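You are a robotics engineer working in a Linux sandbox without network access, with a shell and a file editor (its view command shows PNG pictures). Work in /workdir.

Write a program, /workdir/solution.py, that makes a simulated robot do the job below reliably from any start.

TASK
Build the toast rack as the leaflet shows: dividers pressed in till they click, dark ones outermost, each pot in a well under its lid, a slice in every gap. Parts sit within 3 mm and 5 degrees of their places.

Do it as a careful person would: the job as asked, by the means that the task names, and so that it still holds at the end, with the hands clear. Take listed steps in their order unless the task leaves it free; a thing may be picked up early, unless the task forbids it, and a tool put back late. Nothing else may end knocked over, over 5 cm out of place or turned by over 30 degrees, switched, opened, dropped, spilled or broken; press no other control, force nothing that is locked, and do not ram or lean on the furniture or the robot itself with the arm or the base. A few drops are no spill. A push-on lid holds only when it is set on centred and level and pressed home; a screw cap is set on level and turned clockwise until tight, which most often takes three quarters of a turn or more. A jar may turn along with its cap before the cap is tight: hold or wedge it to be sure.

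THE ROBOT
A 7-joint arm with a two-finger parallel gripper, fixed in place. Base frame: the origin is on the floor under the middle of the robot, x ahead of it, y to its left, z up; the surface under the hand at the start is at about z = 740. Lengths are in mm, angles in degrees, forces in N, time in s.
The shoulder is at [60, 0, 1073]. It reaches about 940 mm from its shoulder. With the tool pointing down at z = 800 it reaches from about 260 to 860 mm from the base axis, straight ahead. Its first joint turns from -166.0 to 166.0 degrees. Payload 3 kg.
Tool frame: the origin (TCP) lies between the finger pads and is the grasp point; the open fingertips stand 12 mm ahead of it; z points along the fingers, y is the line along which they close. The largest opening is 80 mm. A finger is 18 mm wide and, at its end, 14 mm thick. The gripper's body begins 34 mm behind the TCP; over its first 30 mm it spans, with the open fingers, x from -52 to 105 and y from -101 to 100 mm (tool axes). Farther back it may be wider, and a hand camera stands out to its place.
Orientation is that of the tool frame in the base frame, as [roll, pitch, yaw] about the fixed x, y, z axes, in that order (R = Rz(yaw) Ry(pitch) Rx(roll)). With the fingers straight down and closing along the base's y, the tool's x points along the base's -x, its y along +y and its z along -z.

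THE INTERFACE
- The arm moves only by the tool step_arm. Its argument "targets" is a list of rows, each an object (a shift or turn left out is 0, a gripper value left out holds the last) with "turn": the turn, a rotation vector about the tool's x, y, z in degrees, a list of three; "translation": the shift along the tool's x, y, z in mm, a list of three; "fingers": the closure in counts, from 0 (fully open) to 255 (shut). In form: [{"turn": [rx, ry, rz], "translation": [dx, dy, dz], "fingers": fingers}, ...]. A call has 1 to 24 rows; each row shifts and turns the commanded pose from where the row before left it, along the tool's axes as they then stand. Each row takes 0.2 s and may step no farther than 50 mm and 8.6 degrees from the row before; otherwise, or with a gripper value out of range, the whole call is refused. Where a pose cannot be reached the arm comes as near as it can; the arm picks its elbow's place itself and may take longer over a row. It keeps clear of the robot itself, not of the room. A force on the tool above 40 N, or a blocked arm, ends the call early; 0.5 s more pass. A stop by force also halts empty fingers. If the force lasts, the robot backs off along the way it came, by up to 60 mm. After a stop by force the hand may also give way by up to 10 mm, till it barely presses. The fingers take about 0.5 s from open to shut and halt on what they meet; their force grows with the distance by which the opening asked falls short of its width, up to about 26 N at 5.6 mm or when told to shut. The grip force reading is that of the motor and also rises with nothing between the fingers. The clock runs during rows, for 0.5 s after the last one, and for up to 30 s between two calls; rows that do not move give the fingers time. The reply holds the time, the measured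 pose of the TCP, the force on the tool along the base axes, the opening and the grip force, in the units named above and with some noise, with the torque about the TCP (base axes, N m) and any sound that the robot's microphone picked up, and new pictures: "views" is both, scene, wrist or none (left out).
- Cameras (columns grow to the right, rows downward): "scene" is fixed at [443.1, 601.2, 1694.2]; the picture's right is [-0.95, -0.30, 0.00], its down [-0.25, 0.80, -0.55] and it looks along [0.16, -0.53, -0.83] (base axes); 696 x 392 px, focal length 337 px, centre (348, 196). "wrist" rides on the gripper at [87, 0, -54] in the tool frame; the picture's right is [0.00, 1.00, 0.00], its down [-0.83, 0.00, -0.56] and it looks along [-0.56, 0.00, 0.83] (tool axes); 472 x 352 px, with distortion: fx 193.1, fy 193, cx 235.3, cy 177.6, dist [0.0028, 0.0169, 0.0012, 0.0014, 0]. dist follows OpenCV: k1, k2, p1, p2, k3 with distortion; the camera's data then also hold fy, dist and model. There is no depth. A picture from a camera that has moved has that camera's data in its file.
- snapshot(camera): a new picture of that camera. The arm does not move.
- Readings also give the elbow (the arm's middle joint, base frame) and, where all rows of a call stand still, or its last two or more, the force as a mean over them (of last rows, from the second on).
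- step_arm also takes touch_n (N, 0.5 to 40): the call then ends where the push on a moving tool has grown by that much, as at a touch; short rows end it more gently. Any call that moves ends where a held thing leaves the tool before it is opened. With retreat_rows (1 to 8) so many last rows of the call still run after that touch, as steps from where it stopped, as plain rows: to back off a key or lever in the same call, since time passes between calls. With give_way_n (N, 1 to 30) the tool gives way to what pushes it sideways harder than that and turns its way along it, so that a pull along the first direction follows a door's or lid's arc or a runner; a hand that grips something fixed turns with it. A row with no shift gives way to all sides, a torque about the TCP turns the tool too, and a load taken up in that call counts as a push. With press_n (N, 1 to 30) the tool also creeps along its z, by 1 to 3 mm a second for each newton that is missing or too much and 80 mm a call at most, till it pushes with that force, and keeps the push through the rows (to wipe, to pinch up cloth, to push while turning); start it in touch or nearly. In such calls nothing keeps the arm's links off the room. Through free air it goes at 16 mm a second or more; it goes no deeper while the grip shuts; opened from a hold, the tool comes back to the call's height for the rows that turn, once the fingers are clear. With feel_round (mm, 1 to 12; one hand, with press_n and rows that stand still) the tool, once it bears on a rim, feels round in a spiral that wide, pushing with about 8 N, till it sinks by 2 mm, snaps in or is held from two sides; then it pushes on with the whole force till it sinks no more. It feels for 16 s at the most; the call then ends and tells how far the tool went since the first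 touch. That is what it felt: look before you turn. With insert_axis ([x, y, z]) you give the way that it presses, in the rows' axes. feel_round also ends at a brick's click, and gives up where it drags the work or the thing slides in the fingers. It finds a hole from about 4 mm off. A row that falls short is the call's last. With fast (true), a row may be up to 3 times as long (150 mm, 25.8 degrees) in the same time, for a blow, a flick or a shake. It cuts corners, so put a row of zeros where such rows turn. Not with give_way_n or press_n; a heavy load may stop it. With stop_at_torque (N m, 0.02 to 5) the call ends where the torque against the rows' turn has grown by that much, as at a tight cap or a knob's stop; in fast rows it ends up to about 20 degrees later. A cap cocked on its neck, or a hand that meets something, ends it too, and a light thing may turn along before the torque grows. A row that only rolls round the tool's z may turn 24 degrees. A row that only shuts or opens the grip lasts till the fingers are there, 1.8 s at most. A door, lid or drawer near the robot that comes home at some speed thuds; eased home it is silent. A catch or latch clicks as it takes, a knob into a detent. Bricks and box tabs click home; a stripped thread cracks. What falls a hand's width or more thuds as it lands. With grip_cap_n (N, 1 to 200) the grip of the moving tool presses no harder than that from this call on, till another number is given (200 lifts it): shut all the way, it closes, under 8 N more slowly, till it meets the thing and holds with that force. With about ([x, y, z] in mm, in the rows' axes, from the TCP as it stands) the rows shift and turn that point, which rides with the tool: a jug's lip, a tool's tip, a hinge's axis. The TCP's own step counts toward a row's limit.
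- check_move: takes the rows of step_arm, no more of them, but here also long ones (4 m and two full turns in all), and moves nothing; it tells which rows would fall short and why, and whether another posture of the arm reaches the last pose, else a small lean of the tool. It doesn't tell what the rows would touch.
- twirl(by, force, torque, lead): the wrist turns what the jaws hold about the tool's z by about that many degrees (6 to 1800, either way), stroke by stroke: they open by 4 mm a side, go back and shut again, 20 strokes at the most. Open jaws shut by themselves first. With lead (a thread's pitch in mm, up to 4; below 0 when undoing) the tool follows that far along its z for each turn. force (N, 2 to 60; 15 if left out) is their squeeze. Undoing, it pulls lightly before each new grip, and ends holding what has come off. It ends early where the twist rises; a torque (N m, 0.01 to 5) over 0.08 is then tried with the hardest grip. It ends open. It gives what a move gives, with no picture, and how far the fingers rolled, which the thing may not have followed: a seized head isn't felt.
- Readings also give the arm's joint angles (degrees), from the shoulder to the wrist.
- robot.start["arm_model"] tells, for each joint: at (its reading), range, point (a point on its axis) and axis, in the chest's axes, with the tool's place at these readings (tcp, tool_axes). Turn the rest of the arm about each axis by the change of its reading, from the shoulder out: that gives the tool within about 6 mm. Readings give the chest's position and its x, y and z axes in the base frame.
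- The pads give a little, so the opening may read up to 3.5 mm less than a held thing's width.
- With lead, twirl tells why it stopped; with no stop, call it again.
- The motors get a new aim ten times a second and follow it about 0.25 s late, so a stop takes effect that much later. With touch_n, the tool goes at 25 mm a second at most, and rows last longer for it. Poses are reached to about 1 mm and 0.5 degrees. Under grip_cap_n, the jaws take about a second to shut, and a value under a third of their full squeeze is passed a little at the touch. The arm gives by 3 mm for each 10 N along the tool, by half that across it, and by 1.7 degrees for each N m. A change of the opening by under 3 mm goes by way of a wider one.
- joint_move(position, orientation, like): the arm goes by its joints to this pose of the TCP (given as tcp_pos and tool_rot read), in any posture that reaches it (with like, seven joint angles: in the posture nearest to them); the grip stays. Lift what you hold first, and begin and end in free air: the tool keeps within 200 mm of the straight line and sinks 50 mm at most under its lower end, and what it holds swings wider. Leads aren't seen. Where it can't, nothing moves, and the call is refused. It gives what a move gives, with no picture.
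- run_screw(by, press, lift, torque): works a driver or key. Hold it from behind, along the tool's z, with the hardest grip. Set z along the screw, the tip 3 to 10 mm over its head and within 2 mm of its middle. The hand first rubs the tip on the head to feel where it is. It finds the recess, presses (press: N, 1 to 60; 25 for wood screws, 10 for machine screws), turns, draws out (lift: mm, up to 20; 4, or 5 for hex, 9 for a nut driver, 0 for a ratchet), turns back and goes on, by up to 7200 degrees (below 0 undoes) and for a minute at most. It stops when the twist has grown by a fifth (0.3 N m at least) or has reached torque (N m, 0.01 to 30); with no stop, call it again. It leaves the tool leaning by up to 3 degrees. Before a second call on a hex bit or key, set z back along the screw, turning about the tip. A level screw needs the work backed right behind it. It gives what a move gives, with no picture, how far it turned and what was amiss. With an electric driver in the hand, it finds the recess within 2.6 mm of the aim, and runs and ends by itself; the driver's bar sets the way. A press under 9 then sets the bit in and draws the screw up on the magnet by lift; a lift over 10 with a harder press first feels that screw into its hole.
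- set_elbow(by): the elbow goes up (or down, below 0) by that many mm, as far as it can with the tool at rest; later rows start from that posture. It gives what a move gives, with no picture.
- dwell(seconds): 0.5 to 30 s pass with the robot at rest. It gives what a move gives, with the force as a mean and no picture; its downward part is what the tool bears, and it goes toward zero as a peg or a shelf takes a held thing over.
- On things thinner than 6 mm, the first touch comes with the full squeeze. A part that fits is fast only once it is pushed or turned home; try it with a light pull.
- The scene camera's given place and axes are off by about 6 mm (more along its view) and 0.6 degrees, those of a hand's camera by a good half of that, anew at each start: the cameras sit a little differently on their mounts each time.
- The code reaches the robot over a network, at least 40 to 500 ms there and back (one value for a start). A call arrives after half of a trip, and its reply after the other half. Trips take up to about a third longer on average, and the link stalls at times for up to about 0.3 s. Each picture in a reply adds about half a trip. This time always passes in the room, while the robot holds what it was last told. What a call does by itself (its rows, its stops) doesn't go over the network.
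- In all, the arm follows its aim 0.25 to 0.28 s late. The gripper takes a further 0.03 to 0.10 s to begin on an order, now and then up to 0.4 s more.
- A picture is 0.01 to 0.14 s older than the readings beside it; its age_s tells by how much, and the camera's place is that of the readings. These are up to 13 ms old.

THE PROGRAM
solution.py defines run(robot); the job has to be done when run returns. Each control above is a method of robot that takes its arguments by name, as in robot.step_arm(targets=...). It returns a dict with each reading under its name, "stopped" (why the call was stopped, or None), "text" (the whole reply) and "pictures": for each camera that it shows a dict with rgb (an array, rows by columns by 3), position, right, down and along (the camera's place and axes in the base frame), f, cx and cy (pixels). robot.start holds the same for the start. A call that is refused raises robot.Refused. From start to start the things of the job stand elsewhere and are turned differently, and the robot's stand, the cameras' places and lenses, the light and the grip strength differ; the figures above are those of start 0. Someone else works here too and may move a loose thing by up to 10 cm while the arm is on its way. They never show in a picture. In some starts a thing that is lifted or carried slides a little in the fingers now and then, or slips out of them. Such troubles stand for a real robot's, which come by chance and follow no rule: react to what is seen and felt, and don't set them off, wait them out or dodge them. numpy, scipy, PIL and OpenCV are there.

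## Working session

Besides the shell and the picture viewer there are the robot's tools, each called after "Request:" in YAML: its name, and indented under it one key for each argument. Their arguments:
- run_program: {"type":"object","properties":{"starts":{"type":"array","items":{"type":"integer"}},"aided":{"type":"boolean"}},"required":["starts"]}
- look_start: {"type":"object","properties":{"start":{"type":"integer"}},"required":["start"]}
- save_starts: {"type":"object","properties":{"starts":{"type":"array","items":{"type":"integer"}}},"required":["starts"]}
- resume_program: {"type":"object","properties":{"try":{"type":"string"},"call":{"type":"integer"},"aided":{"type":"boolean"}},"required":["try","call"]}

Start 0 reads:
clock: 0.0
tcp_pos: [463.2, 62.7, 1016.0]
tool_rot: [180.0, 0.0, 180.0]
wrist_force: [-0.5, 0.2, 0.3]
wrist_torque: [0.05, -0.01, 0.01]
gripper_width: 80.1
grasp_force: 0.0
joint angles: [8.2, -20.2, 0.6, 148.8, 0.3, 51.4, 8.6]
elbow: [27.6, -2.4, 1396.6]
chest position: [-0.2, 0.1, 1073.0]
chest axes: [[1.0, 0.0, 0.0], [0.0, 1.0, 0.0], [0.0, 0.0, 1.0]]
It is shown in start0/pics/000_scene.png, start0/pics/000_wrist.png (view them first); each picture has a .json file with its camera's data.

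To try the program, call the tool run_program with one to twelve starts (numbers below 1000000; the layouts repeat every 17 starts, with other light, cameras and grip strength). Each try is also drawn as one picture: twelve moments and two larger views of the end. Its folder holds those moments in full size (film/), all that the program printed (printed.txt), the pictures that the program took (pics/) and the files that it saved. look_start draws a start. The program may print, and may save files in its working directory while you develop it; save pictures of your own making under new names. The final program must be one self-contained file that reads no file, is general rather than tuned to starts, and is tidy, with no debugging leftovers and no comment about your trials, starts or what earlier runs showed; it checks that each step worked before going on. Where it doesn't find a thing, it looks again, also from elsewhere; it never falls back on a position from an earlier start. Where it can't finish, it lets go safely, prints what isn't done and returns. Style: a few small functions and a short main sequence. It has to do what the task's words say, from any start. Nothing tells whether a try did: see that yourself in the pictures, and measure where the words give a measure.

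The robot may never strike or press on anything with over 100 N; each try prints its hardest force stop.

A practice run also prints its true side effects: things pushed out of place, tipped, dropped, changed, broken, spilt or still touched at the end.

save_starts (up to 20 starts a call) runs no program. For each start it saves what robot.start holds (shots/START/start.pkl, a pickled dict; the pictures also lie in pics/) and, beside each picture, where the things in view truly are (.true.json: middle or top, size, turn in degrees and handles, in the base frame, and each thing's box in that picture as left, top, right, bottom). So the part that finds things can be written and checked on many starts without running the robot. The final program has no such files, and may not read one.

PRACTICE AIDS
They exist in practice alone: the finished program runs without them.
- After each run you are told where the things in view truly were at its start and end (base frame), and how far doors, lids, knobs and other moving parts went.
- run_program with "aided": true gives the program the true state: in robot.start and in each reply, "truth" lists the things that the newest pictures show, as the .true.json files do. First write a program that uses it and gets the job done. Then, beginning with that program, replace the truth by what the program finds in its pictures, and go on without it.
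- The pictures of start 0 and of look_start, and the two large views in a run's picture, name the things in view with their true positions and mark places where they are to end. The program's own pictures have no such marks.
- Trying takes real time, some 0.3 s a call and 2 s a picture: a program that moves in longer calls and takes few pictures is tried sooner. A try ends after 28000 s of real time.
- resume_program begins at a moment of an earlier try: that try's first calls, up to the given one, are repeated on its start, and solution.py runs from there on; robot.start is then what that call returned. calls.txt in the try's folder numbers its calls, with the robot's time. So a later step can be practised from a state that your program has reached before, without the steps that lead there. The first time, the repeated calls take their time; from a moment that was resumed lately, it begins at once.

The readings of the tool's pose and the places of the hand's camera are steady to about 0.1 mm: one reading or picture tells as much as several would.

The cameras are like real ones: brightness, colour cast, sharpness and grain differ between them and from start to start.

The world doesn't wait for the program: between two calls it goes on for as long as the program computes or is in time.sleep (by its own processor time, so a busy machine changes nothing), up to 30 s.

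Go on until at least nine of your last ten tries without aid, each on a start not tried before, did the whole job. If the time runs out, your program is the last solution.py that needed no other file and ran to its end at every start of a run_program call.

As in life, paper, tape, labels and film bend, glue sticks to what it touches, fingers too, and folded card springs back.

```bash
cd /workdir; ls -laR . | head -50; cat start0/pics/*.json; nproc; python3 -V
```

```text
.:
total 16
drwxr-xr-x  4 agent agent 4096 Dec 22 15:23 .
drwxr-xr-x 22 root  root  4096 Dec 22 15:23 ..
drwxr-xr-x  2 agent agent 4096 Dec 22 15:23 pics
drwxr-xr-x  3 agent agent 4096 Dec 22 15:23 start0

./pics:
total 8
drwxr-xr-x 2 agent agent 4096 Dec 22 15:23 .
drwxr-xr-x 4 agent agent 4096 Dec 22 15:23 ..

./start0:
total 12
drwxr-xr-x 3 agent agent 4096 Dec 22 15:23 .
drwxr-xr-x 4 agent agent 4096 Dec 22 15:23 ..
drwxr-xr-x 2 agent agent 4096 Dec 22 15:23 pics

./start0/pics:
total 616
drwxr-xr-x 2 agent agent   4096 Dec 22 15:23 .
drwxr-xr-x 3 agent agent   4096 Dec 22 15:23 ..
-rw-r--r-- 1 agent agent    196 Jan  1  1970 000_scene.json
-rw-r--r-- 1 agent agent 404795 Jan  1  1970 000_scene.png
-rw-r--r-- 1 agent agent    269 Jan  1  1970 000_wrist.json
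-rw-r--r-- 1 agent agent 205358 Jan  1  1970 000_wrist.png
{"position": [443.1, 601.2, 1694.2], "right": [-0.9543, -0.299, 0.0], "down": [-0.2495, 0.7961, -0.5513], "along": [0.1648, -0.5261, -0.8343], "f": 337.1, "cx": 348.0, "cy": 196.0, "age_s": 0.122}{"position": [376.6, 61.8, 1069.3], "right": [-0.0008, 1.0, 0.0005], "down": [0.8261, 0.0004, 0.5635], "along": [0.5635, 0.0009, -0.8261], "f": 193.1, "cx": 235.3, "cy": 177.6, "fy": 193.0, "dist": [0.0028, 0.0169, 0.0012, 0.0014, 0], "model": "radial", "age_s": 0.108}2
Python 3.13.15
```

View /workdir/start0/pics/000_scene.png

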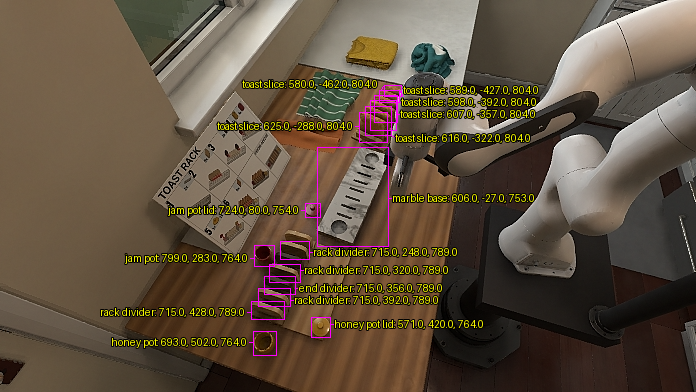

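View /workdir/start0/pics/000_wrist.png

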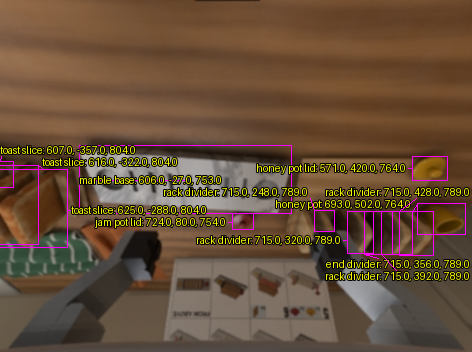

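Request:
save_starts:
  starts: [0,1,2,3,4,5,6,7,8,9,10,11,12,13,14,15,16]

```text
shots/0: start.pkl, pics/000_scene.true.json, pics/000_wrist.true.json
shots/1: start.pkl, pics/000_scene.true.json, pics/000_wrist.true.json
shots/2: start.pkl, pics/000_scene.true.json, pics/000_wrist.true.json
shots/3: start.pkl, pics/000_scene.true.json, pics/000_wrist.true.json
shots/4: start.pkl, pics/000_scene.true.json, pics/000_wrist.true.json
shots/5: start.pkl, pics/000_scene.true.json, pics/000_wrist.true.json
shots/6: start.pkl, pics/000_scene.true.json, pics/000_wrist.true.json
shots/7: start.pkl, pics/000_scene.true.json, pics/000_wrist.true.json
shots/8: start.pkl, pics/000_scene.true.json, pics/000_wrist.true.json
shots/9: start.pkl, pics/000_scene.true.json, pics/000_wrist.true.json
shots/10: start.pkl, pics/000_scene.true.json, pics/000_wrist.true.json
shots/11: start.pkl, pics/000_scene.true.json, pics/000_wrist.true.json
shots/12: start.pkl, pics/000_scene.true.json, pics/000_wrist.true.json
shots/13: start.pkl, pics/000_scene.true.json, pics/000_wrist.true.json
shots/14: start.pkl, pics/000_scene.true.json, pics/000_wrist.true.json
shots/15: start.pkl, pics/000_scene.true.json, pics/000_wrist.true.json
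shots/16: start.pkl, pics/000_scene.true.json, pics/000_wrist.true.json
```

```bash
cd /workdir; ls -R shots/0; cat shots/0/pics/000_scene.true.json; echo; python3 -c "
import pickle
d=pickle.load(open('shots/0/start.pkl','rb'))
for k,v in d.items():
    if k=='pictures':
        for c,p in v.items(): print(c,{a:(b if a!='rgb' else b.shape) for a,b in p.items()})
    else: print(k,v)
"; pip list 2>/dev/null; free -g; which gcc g++ cc
```

```text
shots/0:
pics
start.pkl

shots/0/pics:
000_scene.json
000_scene.png
000_scene.true.json
000_wrist.json
000_wrist.png
000_wrist.true.json
{"time_s": 0.0, "things": [{"name": "marble base", "centre": [606.0, -27.0, 753.0], "size": [374.0, 120.0, 26.0], "yaw": -95.0, "tilt": 0, "foot_top_z": [740.0, 766.0], "box": [317, 147, 388, 246]}, {"name": "jam pot", "centre": [799.0, 283.0, 764.0], "size": [48.0, 48.0, 48.0], "yaw": -14.0, "tilt": 0, "foot_top_z": [740.0, 788.0], "box": [254, 245, 274, 266]}, {"name": "jam pot lid", "centre": [724.0, 80.0, 754.0], "size": [50.0, 50.0, 28.0], "yaw": -84.0, "tilt": 0, "foot_top_z": [740.0, 768.0], "box": [305, 203, 320, 217]}, {"name": "honey pot", "centre": [693.0, 502.0, 764.0], "size": [48.0, 48.0, 48.0], "yaw": -178.0, "tilt": 0, "foot_top_z": [740.0, 788.0], "box": [253, 331, 276, 355]}, {"name": "honey pot lid", "centre": [571.0, 420.0, 764.0], "size": [50.0, 50.0, 28.0], "yaw": -107.0, "tilt": 0, "foot_top_z": [750.0, 778.0], "box": [311, 317, 330, 337]}, {"name": "toast slice", "centre": [625.0, -288.0, 804.0], "size": [105.0, 105.0, 16.0], "yaw": -14.0, "tilt": 90, "foot_top_z": [752.0, 857.0], "box": [359, 112, 387, 142]}, {"name": "toast slice", "centre": [616.0, -322.0, 804.0], "size": [105.0, 105.0, 16.0], "yaw": -14.0, "tilt": 90, "foot_top_z": [752.0, 857.0], "box": [365, 106,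 391, 135]}, {"name": "toast slice", "centre": [607.0, -357.0, 804.0], "size": [105.0, 105.0, 16.0], "yaw": -14.0, "tilt": 90, "foot_top_z": [752.0, 857.0], "box": [370, 100, 396, 130]}, {"name": "toast slice", "centre": [598.0, -392.0, 804.0], "size": [105.0, 105.0, 16.0], "yaw": -14.0, "tilt": 90, "foot_top_z": [752.0, 857.0], "box": [374, 95, 397, 122]}, {"name": "toast slice", "centre": [589.0, -427.0, 804.0], "size": [105.0, 105.0, 16.0], "yaw": -14.0, "tilt": 90, "foot_top_z": [752.0, 857.0], "box": [379, 90, 399, 102]}, {"name": "toast slice", "centre": [580.0, -462.0, 804.0], "size": [105.0, 105.0, 16.0], "yaw": -14.0, "tilt": 90, "foot_top_z": [752.0, 857.0], "box": [384, 85, 401, 96]}, {"name": "end divider", "centre": [715.0, 356.0, 789.0], "size": [12.0, 84.0, 74.0], "yaw": -90.0, "tilt": 0, "foot_top_z": [752.0, 826.0], "box": [264, 276, 295, 294]}, {"name": "rack divider", "centre": [715.0, 428.0, 789.0], "size": [12.0, 84.0, 74.0], "yaw": -90.0, "tilt": 0, "foot_top_z": [752.0, 826.0], "box": [251, 301, 284, 319]}, {"name": "rack divider", "centre": [715.0, 392.0, 789.0], "size": [12.0, 84.0, 74.0], "yaw": -90.0, "tilt": 0, "foot_top_z": [752.0, 826.0], "box": [258, 288, 290, 306]}, {"name": "rack divider", "centre": [715.0, 320.0, 789.0], "size": [12.0, 84.0, 74.0], "yaw": -90.0, "tilt": 0, "foot_top_z": [752.0, 826.0], "box": [269, 264, 300, 282]}, {"name": "rack divider", "centre": [715.0, 248.0, 789.0], "size": [12.0, 84.0, 74.0], "yaw": -90.0, "tilt": 0, "foot_top_z": [752.0, 826.0], "box": [280, 241, 309, 259]}]}
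stopped None
text clock: 0.0
tcp_pos: [463.2, 62.7, 1016.0]
tool_rot: [180.0, 0.0, 180.0]
wrist_force: [-0.5, 0.2, 0.3]
wrist_torque: [0.05, -0.01, 0.01]
gripper_width: 80.1
grasp_force: 0.0
joint angles: [8.2, -20.2, 0.6, 148.8, 0.3, 51.4, 8.6]
elbow: [27.6, -2.4, 1396.6]
chest position: [-0.2, 0.1, 1073.0]
chest axes: [[1.0, 0.0, 0.0], [0.0, 1.0, 0.0], [0.0, 0.0, 1.0]]
clock 0.0
tcp_pos [463.2, 62.7, 1016.0]
tool_rot [180.0, 0.0, 180.0]
wrist_force [-0.5, 0.2, 0.3]
wrist_torque [0.05, -0.01, 0.01]
gripper_width 80.1
grasp_force 0.0
joint angles [8.2, -20.2, 0.6, 148.8, 0.3, 51.4, 8.6]
elbow [27.6, -2.4, 1396.6]
chest position [-0.2, 0.1, 1073.0]
chest axes [[1.0, 0.0, 0.0], [0.0, 1.0, 0.0], [0.0, 0.0, 1.0]]
scene {'position': array([ 443.1,  601.2, 1694.2]), 'right': array([-0.9543, -0.299 ,  0.    ]), 'down': array([-0.2495,  0.7961, -0.5513]), 'along': array([ 0.1648, -0.5261, -0.8343]), 'f': 337.1, 'cx': 348.0, 'cy': 196.0, 'age_s': 0.122, 'rgb': (392, 696, 3)}
wrist {'position': array([ 376.6,   61.8, 1069.3]), 'right': array([-8.e-04,  1.e+00,  5.e-04]), 'down': array([8.261e-01, 4.000e-04, 5.635e-01]), 'along': array([ 0.5635,  0.0009, -0.8261]), 'f': 193.1, 'cx': 235.3, 'cy': 177.6, 'fy': 193.0, 'dist': array([0.0028, 0.0169, 0.0012, 0.0014, 0.    ]), 'model': 'radial', 'age_s': 0.108, 'rgb': (352, 472, 3)}
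arm_model {'at': [8.23, -20.17, 0.62, 148.77, 0.27, 51.41, 8.65], 'range': [[-164.0, 164.0], [-99.0, 99.0], [-164.0, 164.0], [6.0, 174.0], [-164.0, 164.0], [-33.0, 179.0], [-209.0, 119.0]], 'point': [[60.0, 0.0, 0.0], [60.0, 0.0, 0.0], [-47.8, -15.6, 296.6], [28.7, -3.6, 325.1], [376.2, 49.6, 149.9], [376.2, 49.6, 149.9], [463.2, 62.8, 42.9]], 'axis': [[0.0, 0.0, 1.0], [-0.1432, 0.9897, 0.0], [-0.3412, -0.0494, 0.9387], [-0.1533, 0.9882, -0.0037], [0.7726, 0.1175, -0.6239], [-0.1503, 0.9886, 0.0], [-0.0002, 0.0, -1.0]], 'slides': [False, False, False, False, False, False, False], 'tcp': [463.2, 62.8, -57.1], 'tool_axes': [[-1.0, 0.0, 0.0002], [0.0, 1.0, 0.0], [-0.0002, 0.0, -1.0]]}
               total        used        free      shared  buff/cache   available
Mem:               3           0           3           0           0           3
Swap:              0           0           0which: no gcc in (/usr/local/sbin:/usr/local/bin:/usr/sbin:/usr/bin:/sbin:/bin)
which: no g++ in (/usr/local/sbin:/usr/local/bin:/usr/sbin:/usr/bin:/sbin:/bin)
which: no cc in (/usr/local/sbin:/usr/local/bin:/usr/sbin:/usr/bin:/sbin:/bin)
```

```bash
cd /workdir; python3 -c "
import json,pickle
for s in range(17):
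    d=pickle.load(open(f'shots/{s}/start.pkl','rb'))
    print('==',s,d['tcp_pos'],d['tool_rot'],d['chest position'],d['pictures']['scene']['position'],d['pictures']['scene']['f'],d['pictures']['scene']['rgb'].shape,d['pictures']['wrist']['f'],d['pictures']['wrist']['position'])
    seen={}
    for c in ['scene','wrist']:
        for t in json.load(open(f'shots/{s}/pics/000_{c}.true.json'))['things']:
            seen[(t['name'],tuple(t['centre']))]=t
    for k in sorted(seen):
        t=seen[k]; print('  ',t['name'],t['centre'],t['size'],t['yaw'],t['tilt'],t['foot_top_z'],{a:b for a,b in t.items() if a not in ['name','centre','size','yaw','tilt','foot_top_z','box']} or '')
"
python3 -c "
from PIL import Image
for g in range(3):
    M=Image.new('RGB',(696*2,392*3))
    for i in range(6):
        s=g*6+i
        if s<17: M.paste(Image.open(f'shots/{s}/pics/000_scene.png'),(696*(i%2),392*(i//2)))
    M.save(f'pics/m{g}.png')
"
```

```text
== 0 [463.2, 62.7, 1016.0] [180.0, 0.0, 180.0] [-0.2, 0.1, 1073.0] [ 443.1  601.2 1694.2] 337.1 (392, 696, 3) 193.1 [ 376.6   61.8 1069.3]
   end divider [715.0, 356.0, 789.0] [12.0, 84.0, 74.0] -90.0 0 [752.0, 826.0] 
   honey pot [693.0, 502.0, 764.0] [48.0, 48.0, 48.0] -178.0 0 [740.0, 788.0] 
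   honey pot lid [571.0, 420.0, 764.0] [50.0, 50.0, 28.0] -107.0 0 [750.0, 778.0] 
   jam pot [799.0, 283.0, 764.0] [48.0, 48.0, 48.0] -14.0 0 [740.0, 788.0] 
   jam pot lid [724.0, 80.0, 754.0] [50.0, 50.0, 28.0] -84.0 0 [740.0, 768.0] 
   marble base [606.0, -27.0, 753.0] [374.0, 120.0, 26.0] -95.0 0 [740.0, 766.0] 
   rack divider [715.0, 248.0, 789.0] [12.0, 84.0, 74.0] -90.0 0 [752.0, 826.0] 
   rack divider [715.0, 320.0, 789.0] [12.0, 84.0, 74.0] -90.0 0 [752.0, 826.0] 
   rack divider [715.0, 392.0, 789.0] [12.0, 84.0, 74.0] -90.0 0 [752.0, 826.0] 
   rack divider [715.0, 428.0, 789.0] [12.0, 84.0, 74.0] -90.0 0 [752.0, 826.0] 
   toast slice [580.0, -462.0, 804.0] [105.0, 105.0, 16.0] -14.0 90 [752.0, 857.0] 
   toast slice [589.0, -427.0, 804.0] [105.0, 105.0, 16.0] -14.0 90 [752.0, 857.0] 
   toast slice [598.0, -392.0, 804.0] [105.0, 105.0, 16.0] -14.0 90 [752.0, 857.0] 
   toast slice [607.0, -357.0, 804.0] [105.0, 105.0, 16.0] -14.0 90 [752.0, 857.0] 
   toast slice [616.0, -322.0, 804.0] [105.0, 105.0, 16.0] -14.0 90 [752.0, 857.0] 
   toast slice [625.0, -288.0, 804.0] [105.0, 105.0, 16.0] -14.0 90 [752.0, 857.0] 
== 1 [372.8, -75.1, 1085.7] [180.0, 0.0, -180.0] [-0.2, 0.3, 1073.0] [ 265.4 -627.1 1715.4] 346.3 (392, 696, 3) 193.1 [ 286.8  -74.9 1139.1]
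   end divider [715.0, 206.0, 789.0] [12.0, 84.0, 74.0] -90.0 0 [752.0, 826.0] 
   honey pot [506.0, 144.0, 764.0] [48.0, 48.0, 48.0] -49.0 0 [740.0, 788.0] 
   honey pot lid [800.0, -164.0, 754.0] [50.0, 50.0, 28.0] -8.0 0 [740.0, 768.0] 
   jam pot [785.0, 348.0, 764.0] [48.0, 48.0, 48.0] 34.0 0 [740.0, 788.0] 
   jam pot lid [666.0, 373.0, 754.0] [50.0, 50.0, 28.0] -42.0 0 [740.0, 768.0] 
   marble base [504.0, -259.0, 753.0] [374.0, 120.0, 26.0] 18.0 0 [740.0, 766.0] 
   rack divider [715.0, 98.0, 789.0] [12.0, 84.0, 74.0] -90.0 0 [752.0, 826.0] 
   rack divider [715.0, 170.0, 789.0] [12.0, 84.0, 74.0] -90.0 0 [752.0, 826.0] 
   rack divider [715.0, 242.0, 789.0] [12.0, 84.0, 74.0] -90.0 0 [752.0, 826.0] 
   rack divider [715.0, 278.0, 789.0] [12.0, 84.0, 74.0] -90.0 0 [752.0, 826.0] 
   toast slice [556.0, -611.0, 804.0] [105.0, 105.0, 16.0] -5.0 90 [752.0, 857.0] 
   toast slice [559.0, -575.0, 804.0] [105.0, 105.0, 16.0] -5.0 90 [752.0, 857.0] 
   toast slice [562.0, -539.0, 804.0] [105.0, 105.0, 16.0] -5.0 90 [752.0, 857.0] 
   toast slice [565.0, -503.0, 804.0] [105.0, 105.0, 16.0] -5.0 90 [752.0, 857.0] 
   toast slice [568.0, -467.0, 804.0] [105.0, 105.0, 16.0] -5.0 90 [752.0, 857.0] 
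   toast slice [571.0, -432.0, 804.0] [105.0, 105.0, 16.0] -5.0 90 [752.0, 857.0] 
== 2 [543.0, -65.0, 1022.6] [180.0, 0.0, 180.0] [-0.2, -0.0, 1073.0] [ 321.6  114.2 1855.8] 493.5 (392, 696, 3) 193.1 [ 455.4  -65.3 1075.9]
   end divider [665.0, 356.0, 789.0] [12.0, 84.0, 74.0] -90.0 0 [752.0, 826.0] 
   honey pot [479.0, 237.0, 764.0] [48.0, 48.0, 48.0] -127.0 0 [740.0, 788.0] 
   honey pot lid [569.0, 276.0, 764.0] [50.0, 50.0, 28.0] -5.0 0 [750.0, 778.0] 
   jam pot [620.0, 500.0, 764.0] [48.0, 48.0, 48.0] 94.0 0 [740.0, 788.0] 
   jam pot lid [463.0, 329.0, 754.0] [50.0, 50.0, 28.0] -33.0 0 [740.0, 768.0] 
   marble base [584.0, -28.0, 753.0] [374.0, 120.0, 26.0] -81.0 0 [740.0, 766.0] 
   rack divider [665.0, 248.0, 789.0] [12.0, 84.0, 74.0] -90.0 0 [752.0, 826.0] 
   rack divider [665.0, 320.0, 789.0] [12.0, 84.0, 74.0] -90.0 0 [752.0, 826.0] 
   rack divider [665.0, 392.0, 789.0] [12.0, 84.0, 74.0] -90.0 0 [752.0, 826.0] 
   rack divider [665.0, 428.0, 789.0] [12.0, 84.0, 74.0] -90.0 0 [752.0, 826.0] 
   toast slice [563.0, -283.0, 804.0] [105.0, 105.0, 16.0] 5.0 90 [752.0, 857.0] 
   toast slice [567.0, -319.0, 804.0] [105.0, 105.0, 16.0] 5.0 90 [752.0, 857.0] 
   toast slice [570.0, -354.0, 804.0] [105.0, 105.0, 16.0] 5.0 90 [752.0, 857.0] 
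   toast slice [573.0, -390.0, 804.0] [105.0, 105.0, 16.0] 5.0 90 [752.0, 857.0] 
   toast slice [576.0, -426.0, 804.0] [105.0, 105.0, 16.0] 5.0 90 [752.0, 857.0] 
   toast slice [579.0, -462.0, 804.0] [105.0, 105.0, 16.0] 5.0 90 [752.0, 857.0] 
== 3 [453.0, -311.0, 994.8] [180.0, 0.0, 180.0] [0.1, -0.1, 1072.9] [ 180.9 -238.4 1842.2] 462.0 (392, 696, 3) 193.1 [ 366.8 -310.4 1048.1]
   end divider [665.0, 206.0, 789.0] [12.0, 84.0, 74.0] -90.0 0 [752.0, 826.0] 
   honey pot [709.0, -84.0, 764.0] [48.0, 48.0, 48.0] 88.0 0 [740.0, 788.0] 
   honey pot lid [750.0, 9.0, 754.0] [50.0, 50.0, 28.0] -73.0 0 [740.0, 768.0] 
   jam pot [462.0, 245.0, 764.0] [48.0, 48.0, 48.0] -33.0 0 [740.0, 788.0] 
   jam pot lid [591.0, 375.0, 754.0] [50.0, 50.0, 28.0] 41.0 0 [740.0, 768.0] 
   marble base [488.0, -163.0, 753.0] [374.0, 120.0, 26.0] -133.0 0 [740.0, 766.0] 
   rack divider [665.0, 98.0, 789.0] [12.0, 84.0, 74.0] -90.0 0 [752.0, 826.0] 
   rack divider [665.0, 170.0, 789.0] [12.0, 84.0, 74.0] -90.0 0 [752.0, 826.0] 
   rack divider [665.0, 242.0, 789.0] [12.0, 84.0, 74.0] -90.0 0 [752.0, 826.0] 
   rack divider [665.0, 278.0, 789.0] [12.0, 84.0, 74.0] -90.0 0 [752.0, 826.0] 
   toast slice [530.0, -435.0, 804.0] [105.0, 105.0, 16.0] 7.0 90 [752.0, 857.0] 
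   toast slice [534.0, -470.0, 804.0] [105.0, 105.0, 16.0] 7.0 90 [752.0, 857.0] 
   toast slice [539.0, -506.0, 804.0] [105.0, 105.0, 16.0] 7.0 90 [752.0, 857.0] 
   toast slice [543.0, -542.0, 804.0] [105.0, 105.0, 16.0] 7.0 90 [752.0, 857.0] 
   toast slice [547.0, -578.0, 804.0] [105.0, 105.0, 16.0] 7.0 90 [752.0, 857.0] 
   toast slice [551.0, -613.0, 804.0] [105.0, 105.0, 16.0] 7.0 90 [752.0, 857.0] 
== 4 [404.7, -267.1, 1069.7] [180.0, 0.0, -180.0] [-0.0, 0.1, 1073.0] [ 385.4  414.1 1720.6] 360.5 (392, 696, 3) 193.1 [ 319.3 -267.2 1123.4]
   end divider [765.0, 206.0, 789.0] [12.0, 84.0, 74.0] -90.0 0 [752.0, 826.0] 
   honey pot [557.0, -37.0, 764.0] [48.0, 48.0, 48.0] 72.0 0 [740.0, 788.0] 
   honey pot lid [717.0, 328.0, 754.0] [50.0, 50.0, 28.0] 8.0 0 [740.0, 768.0] 
   jam pot [625.0, 210.0, 774.0] [48.0, 48.0, 48.0] 167.0 0 [750.0, 798.0] 
   jam pot lid [835.0, 334.0, 754.0] [50.0, 50.0, 28.0] 14.0 0 [740.0, 768.0] 
   marble base [590.0, -184.0, 753.0] [374.0, 120.0, 26.0] -179.0 0 [740.0, 766.0] 
   rack divider [765.0, 98.0, 789.0] [12.0, 84.0, 74.0] -90.0 0 [752.0, 826.0] 
   rack divider [765.0, 170.0, 789.0] [12.0, 84.0, 74.0] -90.0 0 [752.0, 826.0] 
   rack divider [765.0, 242.0, 789.0] [12.0, 84.0, 74.0] -90.0 0 [752.0, 826.0] 
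   rack divider [765.0, 278.0, 789.0] [12.0, 84.0, 74.0] -90.0 0 [752.0, 826.0] 
   toast slice [622.0, -437.0, 804.0] [105.0, 105.0, 16.0] 11.0 90 [752.0, 857.0] 
   toast slice [629.0, -473.0, 804.0] [105.0, 105.0, 16.0] 11.0 90 [752.0, 857.0] 
   toast slice [636.0, -508.0, 804.0] [105.0, 105.0, 16.0] 11.0 90 [752.0, 857.0] 
   toast slice [643.0, -543.0, 804.0] [105.0, 105.0, 16.0] 11.0 90 [752.0, 857.0] 
   toast slice [650.0, -579.0, 804.0] [105.0, 105.0, 16.0] 11.0 90 [752.0, 857.0] 
   toast slice [657.0, -614.0, 804.0] [105.0, 105.0, 16.0] 11.0 90 [752.0, 857.0] 
== 5 [422.1, 109.8, 1080.3] [-180.0, 0.0, -180.0] [0.1, -0.1, 1073.0] [ 368.  -614.2 1616.4] 346.6 (392, 696, 3) 193.1 [ 335.9  108.9 1133.8]
   end divider [715.0, 356.0, 789.0] [12.0, 84.0, 74.0] -90.0 0 [752.0, 826.0] 
   honey pot [687.0, 510.0, 764.0] [48.0, 48.0, 48.0] -39.0 0 [740.0, 788.0] 
   honey pot lid [741.0, -34.0, 754.0] [50.0, 50.0, 28.0] -67.0 0 [740.0, 768.0] 
   jam pot [515.0, 420.0, 764.0] [48.0, 48.0, 48.0] 81.0 0 [740.0, 788.0] 
   jam pot lid [541.0, 349.0, 759.0] [50.0, 50.0, 28.0] -73.0 23 [734.0, 785.0] 
   marble base [594.0, -40.0, 753.0] [374.0, 120.0, 26.0] -95.0 0 [740.0, 766.0] 
   rack divider [715.0, 248.0, 789.0] [12.0, 84.0, 74.0] -90.0 0 [752.0, 826.0] 
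   rack divider [715.0, 320.0, 789.0] [12.0, 84.0, 74.0] -90.0 0 [752.0, 826.0] 
   rack divider [715.0, 392.0, 789.0] [12.0, 84.0, 74.0] -90.0 0 [752.0, 826.0] 
   rack divider [715.0, 428.0, 789.0] [12.0, 84.0, 74.0] -90.0 0 [752.0, 826.0] 
   toast slice [623.0, -288.0, 804.0] [105.0, 105.0, 16.0] 1.0 90 [752.0, 857.0] 
   toast slice [624.0, -324.0, 804.0] [105.0, 105.0, 16.0] 1.0 90 [752.0, 857.0] 
   toast slice [625.0, -360.0, 804.0] [105.0, 105.0, 16.0] 1.0 90 [752.0, 857.0] 
   toast slice [626.0, -396.0, 804.0] [105.0, 105.0, 16.0] 1.0 90 [752.0, 857.0] 
   toast slice [627.0, -432.0, 804.0] [105.0, 105.0, 16.0] 1.0 90 [752.0, 857.0] 
   toast slice [628.0, -468.0, 804.0] [105.0, 105.0, 16.0] 1.0 90 [752.0, 857.0] 
== 6 [357.4, 408.3, 997.5] [180.0, 0.0, 180.0] [0.0, 0.0, 1073.1] [ 243.9 -669.1 1603.7] 382.4 (392, 696, 3) 193.1 [ 270.9  407.5 1050.8]
   end divider [765.0, 306.0, 789.0] [12.0, 84.0, 74.0] -90.0 0 [752.0, 826.0] 
   honey pot [858.0, 294.0, 764.0] [48.0, 48.0, 48.0] -78.0 0 [740.0, 788.0] 
   honey pot lid [574.0, 154.0, 754.0] [50.0, 50.0, 28.0] 16.0 0 [740.0, 768.0] 
   jam pot [590.0, 290.0, 770.0] [48.0, 48.0, 48.0] 78.0 21 [737.0, 803.0] 
   jam pot lid [864.0, 160.0, 754.0] [50.0, 50.0, 28.0] -74.0 0 [740.0, 768.0] 
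   marble base [549.0, -16.0, 753.0] [374.0, 120.0, 26.0] -165.0 0 [740.0, 766.0] 
   rack divider [765.0, 198.0, 789.0] [12.0, 84.0, 74.0] -90.0 0 [752.0, 826.0] 
   rack divider [765.0, 270.0, 789.0] [12.0, 84.0, 74.0] -90.0 0 [752.0, 826.0] 
   rack divider [765.0, 342.0, 789.0] [12.0, 84.0, 74.0] -90.0 0 [752.0, 826.0] 
   rack divider [765.0, 378.0, 789.0] [12.0, 84.0, 74.0] -90.0 0 [752.0, 826.0] 
   toast slice [625.0, -512.0, 804.0] [105.0, 105.0, 16.0] -7.0 90 [752.0, 857.0] 
   toast slice [629.0, -477.0, 804.0] [105.0, 105.0, 16.0] -7.0 90 [752.0, 857.0] 
   toast slice [634.0, -441.0, 804.0] [105.0, 105.0, 16.0] -7.0 90 [752.0, 857.0] 
   toast slice [638.0, -405.0, 804.0] [105.0, 105.0, 16.0] -7.0 90 [752.0, 857.0] 
   toast slice [643.0, -369.0, 804.0] [105.0, 105.0, 16.0] -7.0 90 [752.0, 857.0] 
   toast slice [647.0, -334.0, 804.0] [105.0, 105.0, 16.0] -7.0 90 [752.0, 857.0] 
== 7 [358.4, -327.3, 1015.9] [-180.0, 0.0, 180.0] [0.0, 0.1, 1072.9] [ 257.5  616.8 1960.5] 474.3 (392, 696, 3) 193.1 [ 272.1 -327.8 1069.2]
   end divider [665.0, 156.0, 789.0] [12.0, 84.0, 74.0] -90.0 0 [752.0, 826.0] 
   honey pot [624.0, 319.0, 764.0] [48.0, 48.0, 48.0] 120.0 0 [740.0, 788.0] 
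   honey pot lid [682.0, -149.0, 754.0] [50.0, 50.0, 28.0] 61.0 0 [740.0, 768.0] 
   jam pot [477.0, 245.0, 764.0] [48.0, 48.0, 48.0] 130.0 0 [740.0, 788.0] 
   jam pot lid [753.0, -51.0, 754.0] [50.0, 50.0, 28.0] 4.0 0 [740.0, 768.0] 
   marble base [541.0, -225.0, 753.0] [374.0, 120.0, 26.0] -100.0 0 [740.0, 766.0] 
   rack divider [665.0, 48.0, 789.0] [12.0, 84.0, 74.0] -90.0 0 [752.0, 826.0] 
   rack divider [665.0, 120.0, 789.0] [12.0, 84.0, 74.0] -90.0 0 [752.0, 826.0] 
   rack divider [665.0, 192.0, 789.0] [12.0, 84.0, 74.0] -90.0 0 [752.0, 826.0] 
   rack divider [665.0, 228.0, 789.0] [12.0, 84.0, 74.0] -90.0 0 [752.0, 826.0] 
   toast slice [530.0, -480.0, 804.0] [105.0, 105.0, 16.0] 3.0 90 [752.0, 857.0] 
   toast slice [531.0, -516.0, 804.0] [105.0, 105.0, 16.0] 3.0 90 [752.0, 857.0] 
   toast slice [533.0, -551.0, 804.0] [105.0, 105.0, 16.0] 3.0 90 [752.0, 857.0] 
   toast slice [535.0, -587.0, 804.0] [105.0, 105.0, 16.0] 3.0 90 [752.0, 857.0] 
   toast slice [537.0, -623.0, 804.0] [105.0, 105.0, 16.0] 3.0 90 [752.0, 857.0] 
   toast slice [538.0, -659.0, 804.0] [105.0, 105.0, 16.0] 3.0 90 [752.0, 857.0] 
== 8 [409.2, -260.1, 1017.9] [-180.0, 0.0, 180.0] [-0.1, -0.3, 1073.0] [ 350.9 -783.9 1639. ] 338.1 (392, 696, 3) 193.1 [ 321.8 -260.2 1071.3]
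   end divider [656.0, 157.0, 789.0] [12.0, 84.0, 74.0] -88.0 0 [752.0, 826.0] 
   honey pot [531.0, -66.0, 764.0] [48.0, 48.0, 48.0] 53.0 0 [740.0, 788.0] 
   honey pot lid [518.0, 49.0, 764.0] [50.0, 50.0, 28.0] 144.0 0 [750.0, 778.0] 
   jam pot [547.0, 271.0, 764.0] [48.0, 48.0, 48.0] 68.0 0 [740.0, 788.0] 
   jam pot lid [717.0, -75.0, 754.0] [50.0, 50.0, 28.0] 81.0 0 [740.0, 768.0] 
   marble base [516.0, -218.0, 753.0] [374.0, 120.0, 26.0] 9.0 0 [740.0, 766.0] 
   rack divider [654.0, 229.0, 789.0] [12.0, 84.0, 74.0] -88.0 0 [752.0, 826.0] 
   rack divider [655.0, 193.0, 789.0] [12.0, 84.0, 74.0] -88.0 0 [752.0, 826.0] 
   rack divider [657.0, 121.0, 789.0] [12.0, 84.0, 74.0] -88.0 0 [752.0, 826.0] 
   rack divider [660.0, 49.0, 789.0] [12.0, 84.0, 74.0] -88.0 0 [752.0, 826.0] 
   toast slice [575.0, -476.0, 804.0] [105.0, 105.0, 16.0] 5.0 90 [752.0, 857.0] 
   toast slice [578.0, -512.0, 804.0] [105.0, 105.0, 16.0] 5.0 90 [752.0, 857.0] 
   toast slice [582.0, -548.0, 804.0] [105.0, 105.0, 16.0] 5.0 90 [752.0, 857.0] 
   toast slice [585.0, -584.0, 804.0] [105.0, 105.0, 16.0] 5.0 90 [752.0, 857.0] 
   toast slice [588.0, -620.0, 804.0] [105.0, 105.0, 16.0] 5.0 90 [752.0, 857.0] 
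   toast slice [591.0, -656.0, 804.0] [105.0, 105.0, 16.0] 5.0 90 [752.0, 857.0] 
== 9 [431.7, 356.5, 986.0] [-180.0, 0.0, -180.0] [0.1, 0.2, 1072.9] [ 174.3 -734.7 1463.7] 406.8 (392, 696, 3) 193.1 [ 345.5  355.9 1039.5]
   end divider [713.0, 306.0, 789.0] [12.0, 84.0, 74.0] -95.0 0 [752.0, 826.0] 
   honey pot [789.0, 75.0, 764.0] [48.0, 48.0, 48.0] -115.0 0 [740.0, 788.0] 
   honey pot lid [549.0, 219.0, 764.0] [50.0, 50.0, 28.0] 33.0 0 [750.0, 778.0] 
   jam pot [609.0, 336.0, 774.0] [48.0, 48.0, 48.0] 55.0 0 [750.0, 798.0] 
   jam pot lid [529.0, 363.0, 754.0] [50.0, 50.0, 28.0] 3.0 0 [740.0, 768.0] 
   marble base [503.0, -77.0, 753.0] [374.0, 120.0, 26.0] -140.0 0 [740.0, 766.0] 
   rack divider [703.0, 199.0, 789.0] [12.0, 84.0, 74.0] -95.0 0 [752.0, 826.0] 
   rack divider [710.0, 270.0, 789.0] [12.0, 84.0, 74.0] -95.0 0 [752.0, 826.0] 
   rack divider [716.0, 342.0, 789.0] [12.0, 84.0, 74.0] -95.0 0 [752.0, 826.0] 
   rack divider [719.0, 378.0, 789.0] [12.0, 84.0, 74.0] -95.0 0 [752.0, 826.0] 
   toast slice [591.0, -511.0, 804.0] [105.0, 105.0, 16.0] -13.0 90 [752.0, 857.0] 
   toast slice [599.0, -476.0, 804.0] [105.0, 105.0, 16.0] -13.0 90 [752.0, 857.0] 
   toast slice [607.0, -441.0, 804.0] [105.0, 105.0, 16.0] -13.0 90 [752.0, 857.0] 
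   toast slice [616.0, -405.0, 804.0] [105.0, 105.0, 16.0] -13.0 90 [752.0, 857.0] 
   toast slice [624.0, -370.0, 804.0] [105.0, 105.0, 16.0] -13.0 90 [752.0, 857.0] 
   toast slice [632.0, -335.0, 804.0] [105.0, 105.0, 16.0] -13.0 90 [752.0, 857.0] 
== 10 [462.9, -144.4, 1014.1] [180.0, 0.0, 180.0] [-0.1, 0.1, 1073.0] [ 299.9 -957.5 1437.4] 388.8 (392, 696, 3) 193.1 [ 376.9 -145.1 1067.6]
   end divider [665.0, 156.0, 789.0] [12.0, 84.0, 74.0] -90.0 0 [752.0, 826.0] 
   honey pot [493.0, 76.0, 771.0] [48.0, 48.0, 48.0] -171.0 27 [737.0, 805.0] 
   honey pot lid [730.0, -50.0, 754.0] [50.0, 50.0, 28.0] -99.0 0 [740.0, 768.0] 
   jam pot [482.0, 163.0, 769.0] [48.0, 48.0, 48.0] -147.0 15 [737.0, 800.0] 
   jam pot lid [551.0, 296.0, 754.0] [50.0, 50.0, 28.0] 154.0 0 [740.0, 768.0] 
   marble base [598.0, -233.0, 753.0] [374.0, 120.0, 26.0] 179.0 0 [740.0, 766.0] 
   rack divider [665.0, 48.0, 789.0] [12.0, 84.0, 74.0] -90.0 0 [752.0, 826.0] 
   rack divider [665.0, 120.0, 789.0] [12.0, 84.0, 74.0] -90.0 0 [752.0, 826.0] 
   rack divider [665.0, 192.0, 789.0] [12.0, 84.0, 74.0] -90.0 0 [752.0, 826.0] 
   rack divider [665.0, 228.0, 789.0] [12.0, 84.0, 74.0] -90.0 0 [752.0, 826.0] 
   toast slice [563.0, -655.0, 804.0] [105.0, 105.0, 16.0] -13.0 90 [752.0, 857.0] 
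   toast slice [571.0, -620.0, 804.0] [105.0, 105.0, 16.0] -13.0 90 [752.0, 857.0] 
   toast slice [579.0, -585.0, 804.0] [105.0, 105.0, 16.0] -13.0 90 [752.0, 857.0] 
   toast slice [588.0, -550.0, 804.0] [105.0, 105.0, 16.0] -13.0 90 [752.0, 857.0] 
   toast slice [596.0, -515.0, 804.0] [105.0, 105.0, 16.0] -13.0 90 [752.0, 857.0] 
   toast slice [604.0, -480.0, 804.0] [105.0, 105.0, 16.0] -13.0 90 [752.0, 857.0] 
== 11 [464.2, -140.7, 1017.3] [180.0, 0.0, -180.0] [0.0, -0.0, 1073.0] [ 475.4  208.  1848.3] 308.2 (392, 696, 3) 193.1 [ 377.7 -140.2 1070.8]
   end divider [765.0, 306.0, 789.0] [12.0, 84.0, 74.0] -90.0 0 [752.0, 826.0] 
   honey pot [852.0, 191.0, 764.0] [48.0, 48.0, 48.0] 160.0 0 [740.0, 788.0] 
   honey pot lid [671.0, 426.0, 754.0] [50.0, 50.0, 28.0] -83.0 0 [740.0, 768.0] 
   jam pot [567.0, 402.0, 764.0] [48.0, 48.0, 48.0] 101.0 0 [740.0, 788.0] 
   jam pot lid [628.0, 264.0, 764.0] [50.0, 50.0, 28.0] -4.0 0 [750.0, 778.0] 
   marble base [681.0, -44.0, 753.0] [374.0, 120.0, 26.0] -1.0 0 [740.0, 766.0] 
   rack divider [765.0, 198.0, 789.0] [12.0, 84.0, 74.0] -90.0 0 [752.0, 826.0] 
   rack divider [765.0, 270.0, 789.0] [12.0, 84.0, 74.0] -90.0 0 [752.0, 826.0] 
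   rack divider [765.0, 342.0, 789.0] [12.0, 84.0, 74.0] -90.0 0 [752.0, 826.0] 
   rack divider [765.0, 378.0, 789.0] [12.0, 84.0, 74.0] -90.0 0 [752.0, 826.0] 
   toast slice [699.0, -329.0, 804.0] [105.0, 105.0, 16.0] 2.0 90 [752.0, 857.0] 
   toast slice [701.0, -365.0, 804.0] [105.0, 105.0, 16.0] 2.0 90 [752.0, 857.0] 
   toast slice [702.0, -401.0, 804.0] [105.0, 105.0, 16.0] 2.0 90 [752.0, 857.0] 
   toast slice [704.0, -437.0, 804.0] [105.0, 105.0, 16.0] 2.0 90 [752.0, 857.0] 
   toast slice [705.0, -473.0, 804.0] [105.0, 105.0, 16.0] 2.0 90 [752.0, 857.0] 
   toast slice [707.0, -509.0, 804.0] [105.0, 105.0, 16.0] 2.0 90 [752.0, 857.0] 
== 12 [419.3, -244.0, 1065.0] [180.0, 0.0, -180.0] [-0.0, -0.1, 1073.1] [ 261.4  508.3 1677.2] 387.3 (392, 696, 3) 193.1 [ 332.3 -244.8 1118.4]
   end divider [715.0, 356.0, 789.0] [12.0, 84.0, 74.0] -90.0 0 [752.0, 826.0] 
   honey pot [592.0, 473.0, 769.0] [48.0, 48.0, 48.0] -11.0 15 [738.0, 799.0] 
   honey pot lid [752.0, 82.0, 754.0] [50.0, 50.0, 28.0] 170.0 0 [740.0, 768.0] 
   jam pot [512.0, 301.0, 764.0] [48.0, 48.0, 48.0] -113.0 0 [740.0, 788.0] 
   jam pot lid [806.0, 267.0, 754.0] [50.0, 50.0, 28.0] -150.0 0 [740.0, 768.0] 
   marble base [543.0, -27.0, 753.0] [374.0, 120.0, 26.0] 99.0 0 [740.0, 766.0] 
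   rack divider [715.0, 248.0, 789.0] [12.0, 84.0, 74.0] -90.0 0 [752.0, 826.0] 
   rack divider [715.0, 320.0, 789.0] [12.0, 84.0, 74.0] -90.0 0 [752.0, 826.0] 
   rack divider [715.0, 392.0, 789.0] [12.0, 84.0, 74.0] -90.0 0 [752.0, 826.0] 
   rack divider [715.0, 428.0, 789.0] [12.0, 84.0, 74.0] -90.0 0 [752.0, 826.0] 
   toast slice [587.0, -463.0, 804.0] [105.0, 105.0, 16.0] -5.0 90 [752.0, 857.0] 
   toast slice [591.0, -427.0, 804.0] [105.0, 105.0, 16.0] -5.0 90 [752.0, 857.0] 
   toast slice [594.0, -391.0, 804.0] [105.0, 105.0, 16.0] -5.0 90 [752.0, 857.0] 
   toast slice [597.0, -355.0, 804.0] [105.0, 105.0, 16.0] -5.0 90 [752.0, 857.0] 
   toast slice [601.0, -319.0, 804.0] [105.0, 105.0, 16.0] -5.0 90 [752.0, 857.0] 
   toast slice [604.0, -284.0, 804.0] [105.0, 105.0, 16.0] -5.0 90 [752.0, 857.0] 
== 13 [387.0, 292.5, 1013.7] [180.0, 0.0, 180.0] [0.0, 0.1, 1072.9] [ 105.7 -809.8 1484.8] 419.2 (392, 696, 3) 193.1 [ 299.8  291.7 1067.1]
   end divider [665.0, 206.0, 789.0] [12.0, 84.0, 74.0] -90.0 0 [752.0, 826.0] 
   honey pot [506.0, 346.0, 764.0] [48.0, 48.0, 48.0] 162.0 0 [740.0, 788.0] 
   honey pot lid [645.0, 375.0, 754.0] [50.0, 50.0, 28.0] 157.0 0 [740.0, 768.0] 
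   jam pot [508.0, 248.0, 774.0] [48.0, 48.0, 48.0] -43.0 0 [750.0, 798.0] 
   jam pot lid [474.0, 133.0, 754.0] [50.0, 50.0, 28.0] -32.0 0 [740.0, 768.0] 
   marble base [484.0, -175.0, 753.0] [374.0, 120.0, 26.0] -54.0 0 [740.0, 766.0] 
   rack divider [665.0, 98.0, 789.0] [12.0, 84.0, 74.0] -90.0 0 [752.0, 826.0] 
   rack divider [665.0, 170.0, 789.0] [12.0, 84.0, 74.0] -90.0 0 [752.0, 826.0] 
   rack divider [665.0, 242.0, 789.0] [12.0, 84.0, 74.0] -90.0 0 [752.0, 826.0] 
   rack divider [665.0, 278.0, 789.0] [12.0, 84.0, 74.0] -90.0 0 [752.0, 826.0] 
   toast slice [534.0, -429.0, 804.0] [105.0, 105.0, 16.0] 5.0 90 [752.0, 857.0] 
   toast slice [538.0, -465.0, 804.0] [105.0, 105.0, 16.0] 5.0 90 [752.0, 857.0] 
   toast slice [541.0, -501.0, 804.0] [105.0, 105.0, 16.0] 5.0 90 [752.0, 857.0] 
   toast slice [545.0, -536.0, 804.0] [105.0, 105.0, 16.0] 5.0 90 [752.0, 857.0] 
   toast slice [548.0, -572.0, 804.0] [105.0, 105.0, 16.0] 5.0 90 [752.0, 857.0] 
   toast slice [551.0, -608.0, 804.0] [105.0, 105.0, 16.0] 5.0 90 [752.0, 857.0] 
== 14 [426.5, -231.4, 1044.3] [-180.0, 0.0, 180.0] [0.0, -0.1, 1073.1] [  291.  -1096.5  1779.3] 492.6 (392, 696, 3) 193.1 [ 340.1 -230.6 1097.8]
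   end divider [715.0, 206.0, 789.0] [12.0, 84.0, 74.0] -90.0 0 [752.0, 826.0] 
   honey pot [724.0, -131.0, 764.0] [48.0, 48.0, 48.0] -67.0 0 [740.0, 788.0] 
   honey pot lid [595.0, 236.0, 764.0] [50.0, 50.0, 28.0] -4.0 0 [750.0, 778.0] 
   jam pot [514.0, 229.0, 764.0] [48.0, 48.0, 48.0] -102.0 0 [740.0, 788.0] 
   jam pot lid [690.0, 333.0, 754.0] [50.0, 50.0, 28.0] 162.0 0 [740.0, 768.0] 
   marble base [517.0, -171.0, 753.0] [374.0, 120.0, 26.0] 118.0 0 [740.0, 766.0] 
   rack divider [715.0, 98.0, 789.0] [12.0, 84.0, 74.0] -90.0 0 [752.0, 826.0] 
   rack divider [715.0, 170.0, 789.0] [12.0, 84.0, 74.0] -90.0 0 [752.0, 826.0] 
   rack divider [715.0, 242.0, 789.0] [12.0, 84.0, 74.0] -90.0 0 [752.0, 826.0] 
   rack divider [715.0, 278.0, 789.0] [12.0, 84.0, 74.0] -90.0 0 [752.0, 826.0] 
   toast slice [570.0, -610.0, 804.0] [105.0, 105.0, 16.0] -2.0 90 [752.0, 857.0] 
   toast slice [571.0, -574.0, 804.0] [105.0, 105.0, 16.0] -2.0 90 [752.0, 857.0] 
   toast slice [573.0, -538.0, 804.0] [105.0, 105.0, 16.0] -2.0 90 [752.0, 857.0] 
   toast slice [574.0, -502.0, 804.0] [105.0, 105.0, 16.0] -2.0 90 [752.0, 857.0] 
   toast slice [575.0, -466.0, 804.0] [105.0, 105.0, 16.0] -2.0 90 [752.0, 857.0] 
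   toast slice [577.0, -430.0, 804.0] [105.0, 105.0, 16.0] -2.0 90 [752.0, 857.0] 
== 15 [432.9, 219.1, 1011.2] [180.0, 0.0, -180.0] [-0.1, 0.0, 1072.9] [ -164.3 -1250.6  2089.9] 538.5 (392, 696, 3) 193.1 [ 346.8  219.7 1064.4]
   end divider [665.0, 156.0, 789.0] [12.0, 84.0, 74.0] -90.0 0 [752.0, 826.0] 
   honey pot [665.0, 283.0, 764.0] [48.0, 48.0, 48.0] 63.0 0 [740.0, 788.0] 
   honey pot lid [455.0, -10.0, 754.0] [50.0, 50.0, 28.0] -73.0 0 [740.0, 768.0] 
   jam pot [471.0, 156.0, 764.0] [48.0, 48.0, 48.0] 102.0 0 [740.0, 788.0] 
   jam pot lid [572.0, 317.0, 754.0] [50.0, 50.0, 28.0] -176.0 0 [740.0, 768.0] 
   marble base [503.0, -245.0, 753.0] [374.0, 120.0, 26.0] 87.0 0 [740.0, 766.0] 
   rack divider [665.0, 48.0, 789.0] [12.0, 84.0, 74.0] -90.0 0 [752.0, 826.0] 
   rack divider [665.0, 120.0, 789.0] [12.0, 84.0, 74.0] -90.0 0 [752.0, 826.0] 
   rack divider [665.0, 192.0, 789.0] [12.0, 84.0, 74.0] -90.0 0 [752.0, 826.0] 
   rack divider [665.0, 228.0, 789.0] [12.0, 84.0, 74.0] -90.0 0 [752.0, 826.0] 
   toast slice [565.0, -665.0, 804.0] [105.0, 105.0, 16.0] 0.0 90 [752.0, 857.0] 
   toast slice [565.0, -629.0, 804.0] [105.0, 105.0, 16.0] 0.0 90 [752.0, 857.0] 
   toast slice [565.0, -593.0, 804.0] [105.0, 105.0, 16.0] 0.0 90 [752.0, 857.0] 
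   toast slice [565.0, -557.0, 804.0] [105.0, 105.0, 16.0] 0.0 90 [752.0, 857.0] 
   toast slice [565.0, -521.0, 804.0] [105.0, 105.0, 16.0] 0.0 90 [752.0, 857.0] 
   toast slice [565.0, -485.0, 804.0] [105.0, 105.0, 16.0] 0.0 90 [752.0, 857.0] 
== 16 [340.8, -345.3, 1073.7] [180.0, 0.0, -180.0] [-0.2, -0.2, 1073.0] [ 398.5  284.1 1622.4] 538.5 (392, 696, 3) 193.1 [ 254.4 -346.2 1127. ]
   end divider [687.0, -254.0, 789.0] [12.0, 84.0, 74.0] -135.0 0 [752.0, 826.0] 
   honey pot [588.0, -209.0, 774.0] [48.0, 48.0, 48.0] -154.0 0 [750.0, 798.0] 
   honey pot lid [529.0, -158.0, 755.0] [50.0, 50.0, 28.0] -128.0 5 [739.0, 772.0] 
   jam pot [739.0, -333.0, 764.0] [48.0, 48.0, 48.0] 37.0 0 [740.0, 788.0] 
   jam pot lid [767.0, -150.0, 754.0] [50.0, 50.0, 28.0] -146.0 0 [740.0, 768.0] 
   marble base [327.0, -439.0, 753.0] [374.0, 120.0, 26.0] 64.0 0 [740.0, 766.0] 
   rack divider [610.0, -330.0, 789.0] [12.0, 84.0, 74.0] -135.0 0 [752.0, 826.0] 
   rack divider [661.0, -279.0, 789.0] [12.0, 84.0, 74.0] -135.0 0 [752.0, 826.0] 
   rack divider [712.0, -228.0, 789.0] [12.0, 84.0, 74.0] -135.0 0 [752.0, 826.0] 
   rack divider [738.0, -203.0, 789.0] [12.0, 84.0, 74.0] -135.0 0 [752.0, 826.0] 
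   toast slice [-20.0, -709.0, 804.0] [105.0, 105.0, 16.0] -46.0 90 [752.0, 857.0] 
   toast slice [5.0, -683.0, 804.0] [105.0, 105.0, 16.0] -46.0 90 [752.0, 857.0] 
   toast slice [31.0, -658.0, 804.0] [105.0, 105.0, 16.0] -46.0 90 [752.0, 857.0] 
   toast slice [57.0, -633.0, 804.0] [105.0, 105.0, 16.0] -46.0 90 [752.0, 857.0] 
   toast slice [83.0, -608.0, 804.0] [105.0, 105.0, 16.0] -46.0 90 [752.0, 857.0] 
   toast slice [108.0, -583.0, 804.0] [105.0, 105.0, 16.0] -46.0 90 [752.0, 857.0] 
```

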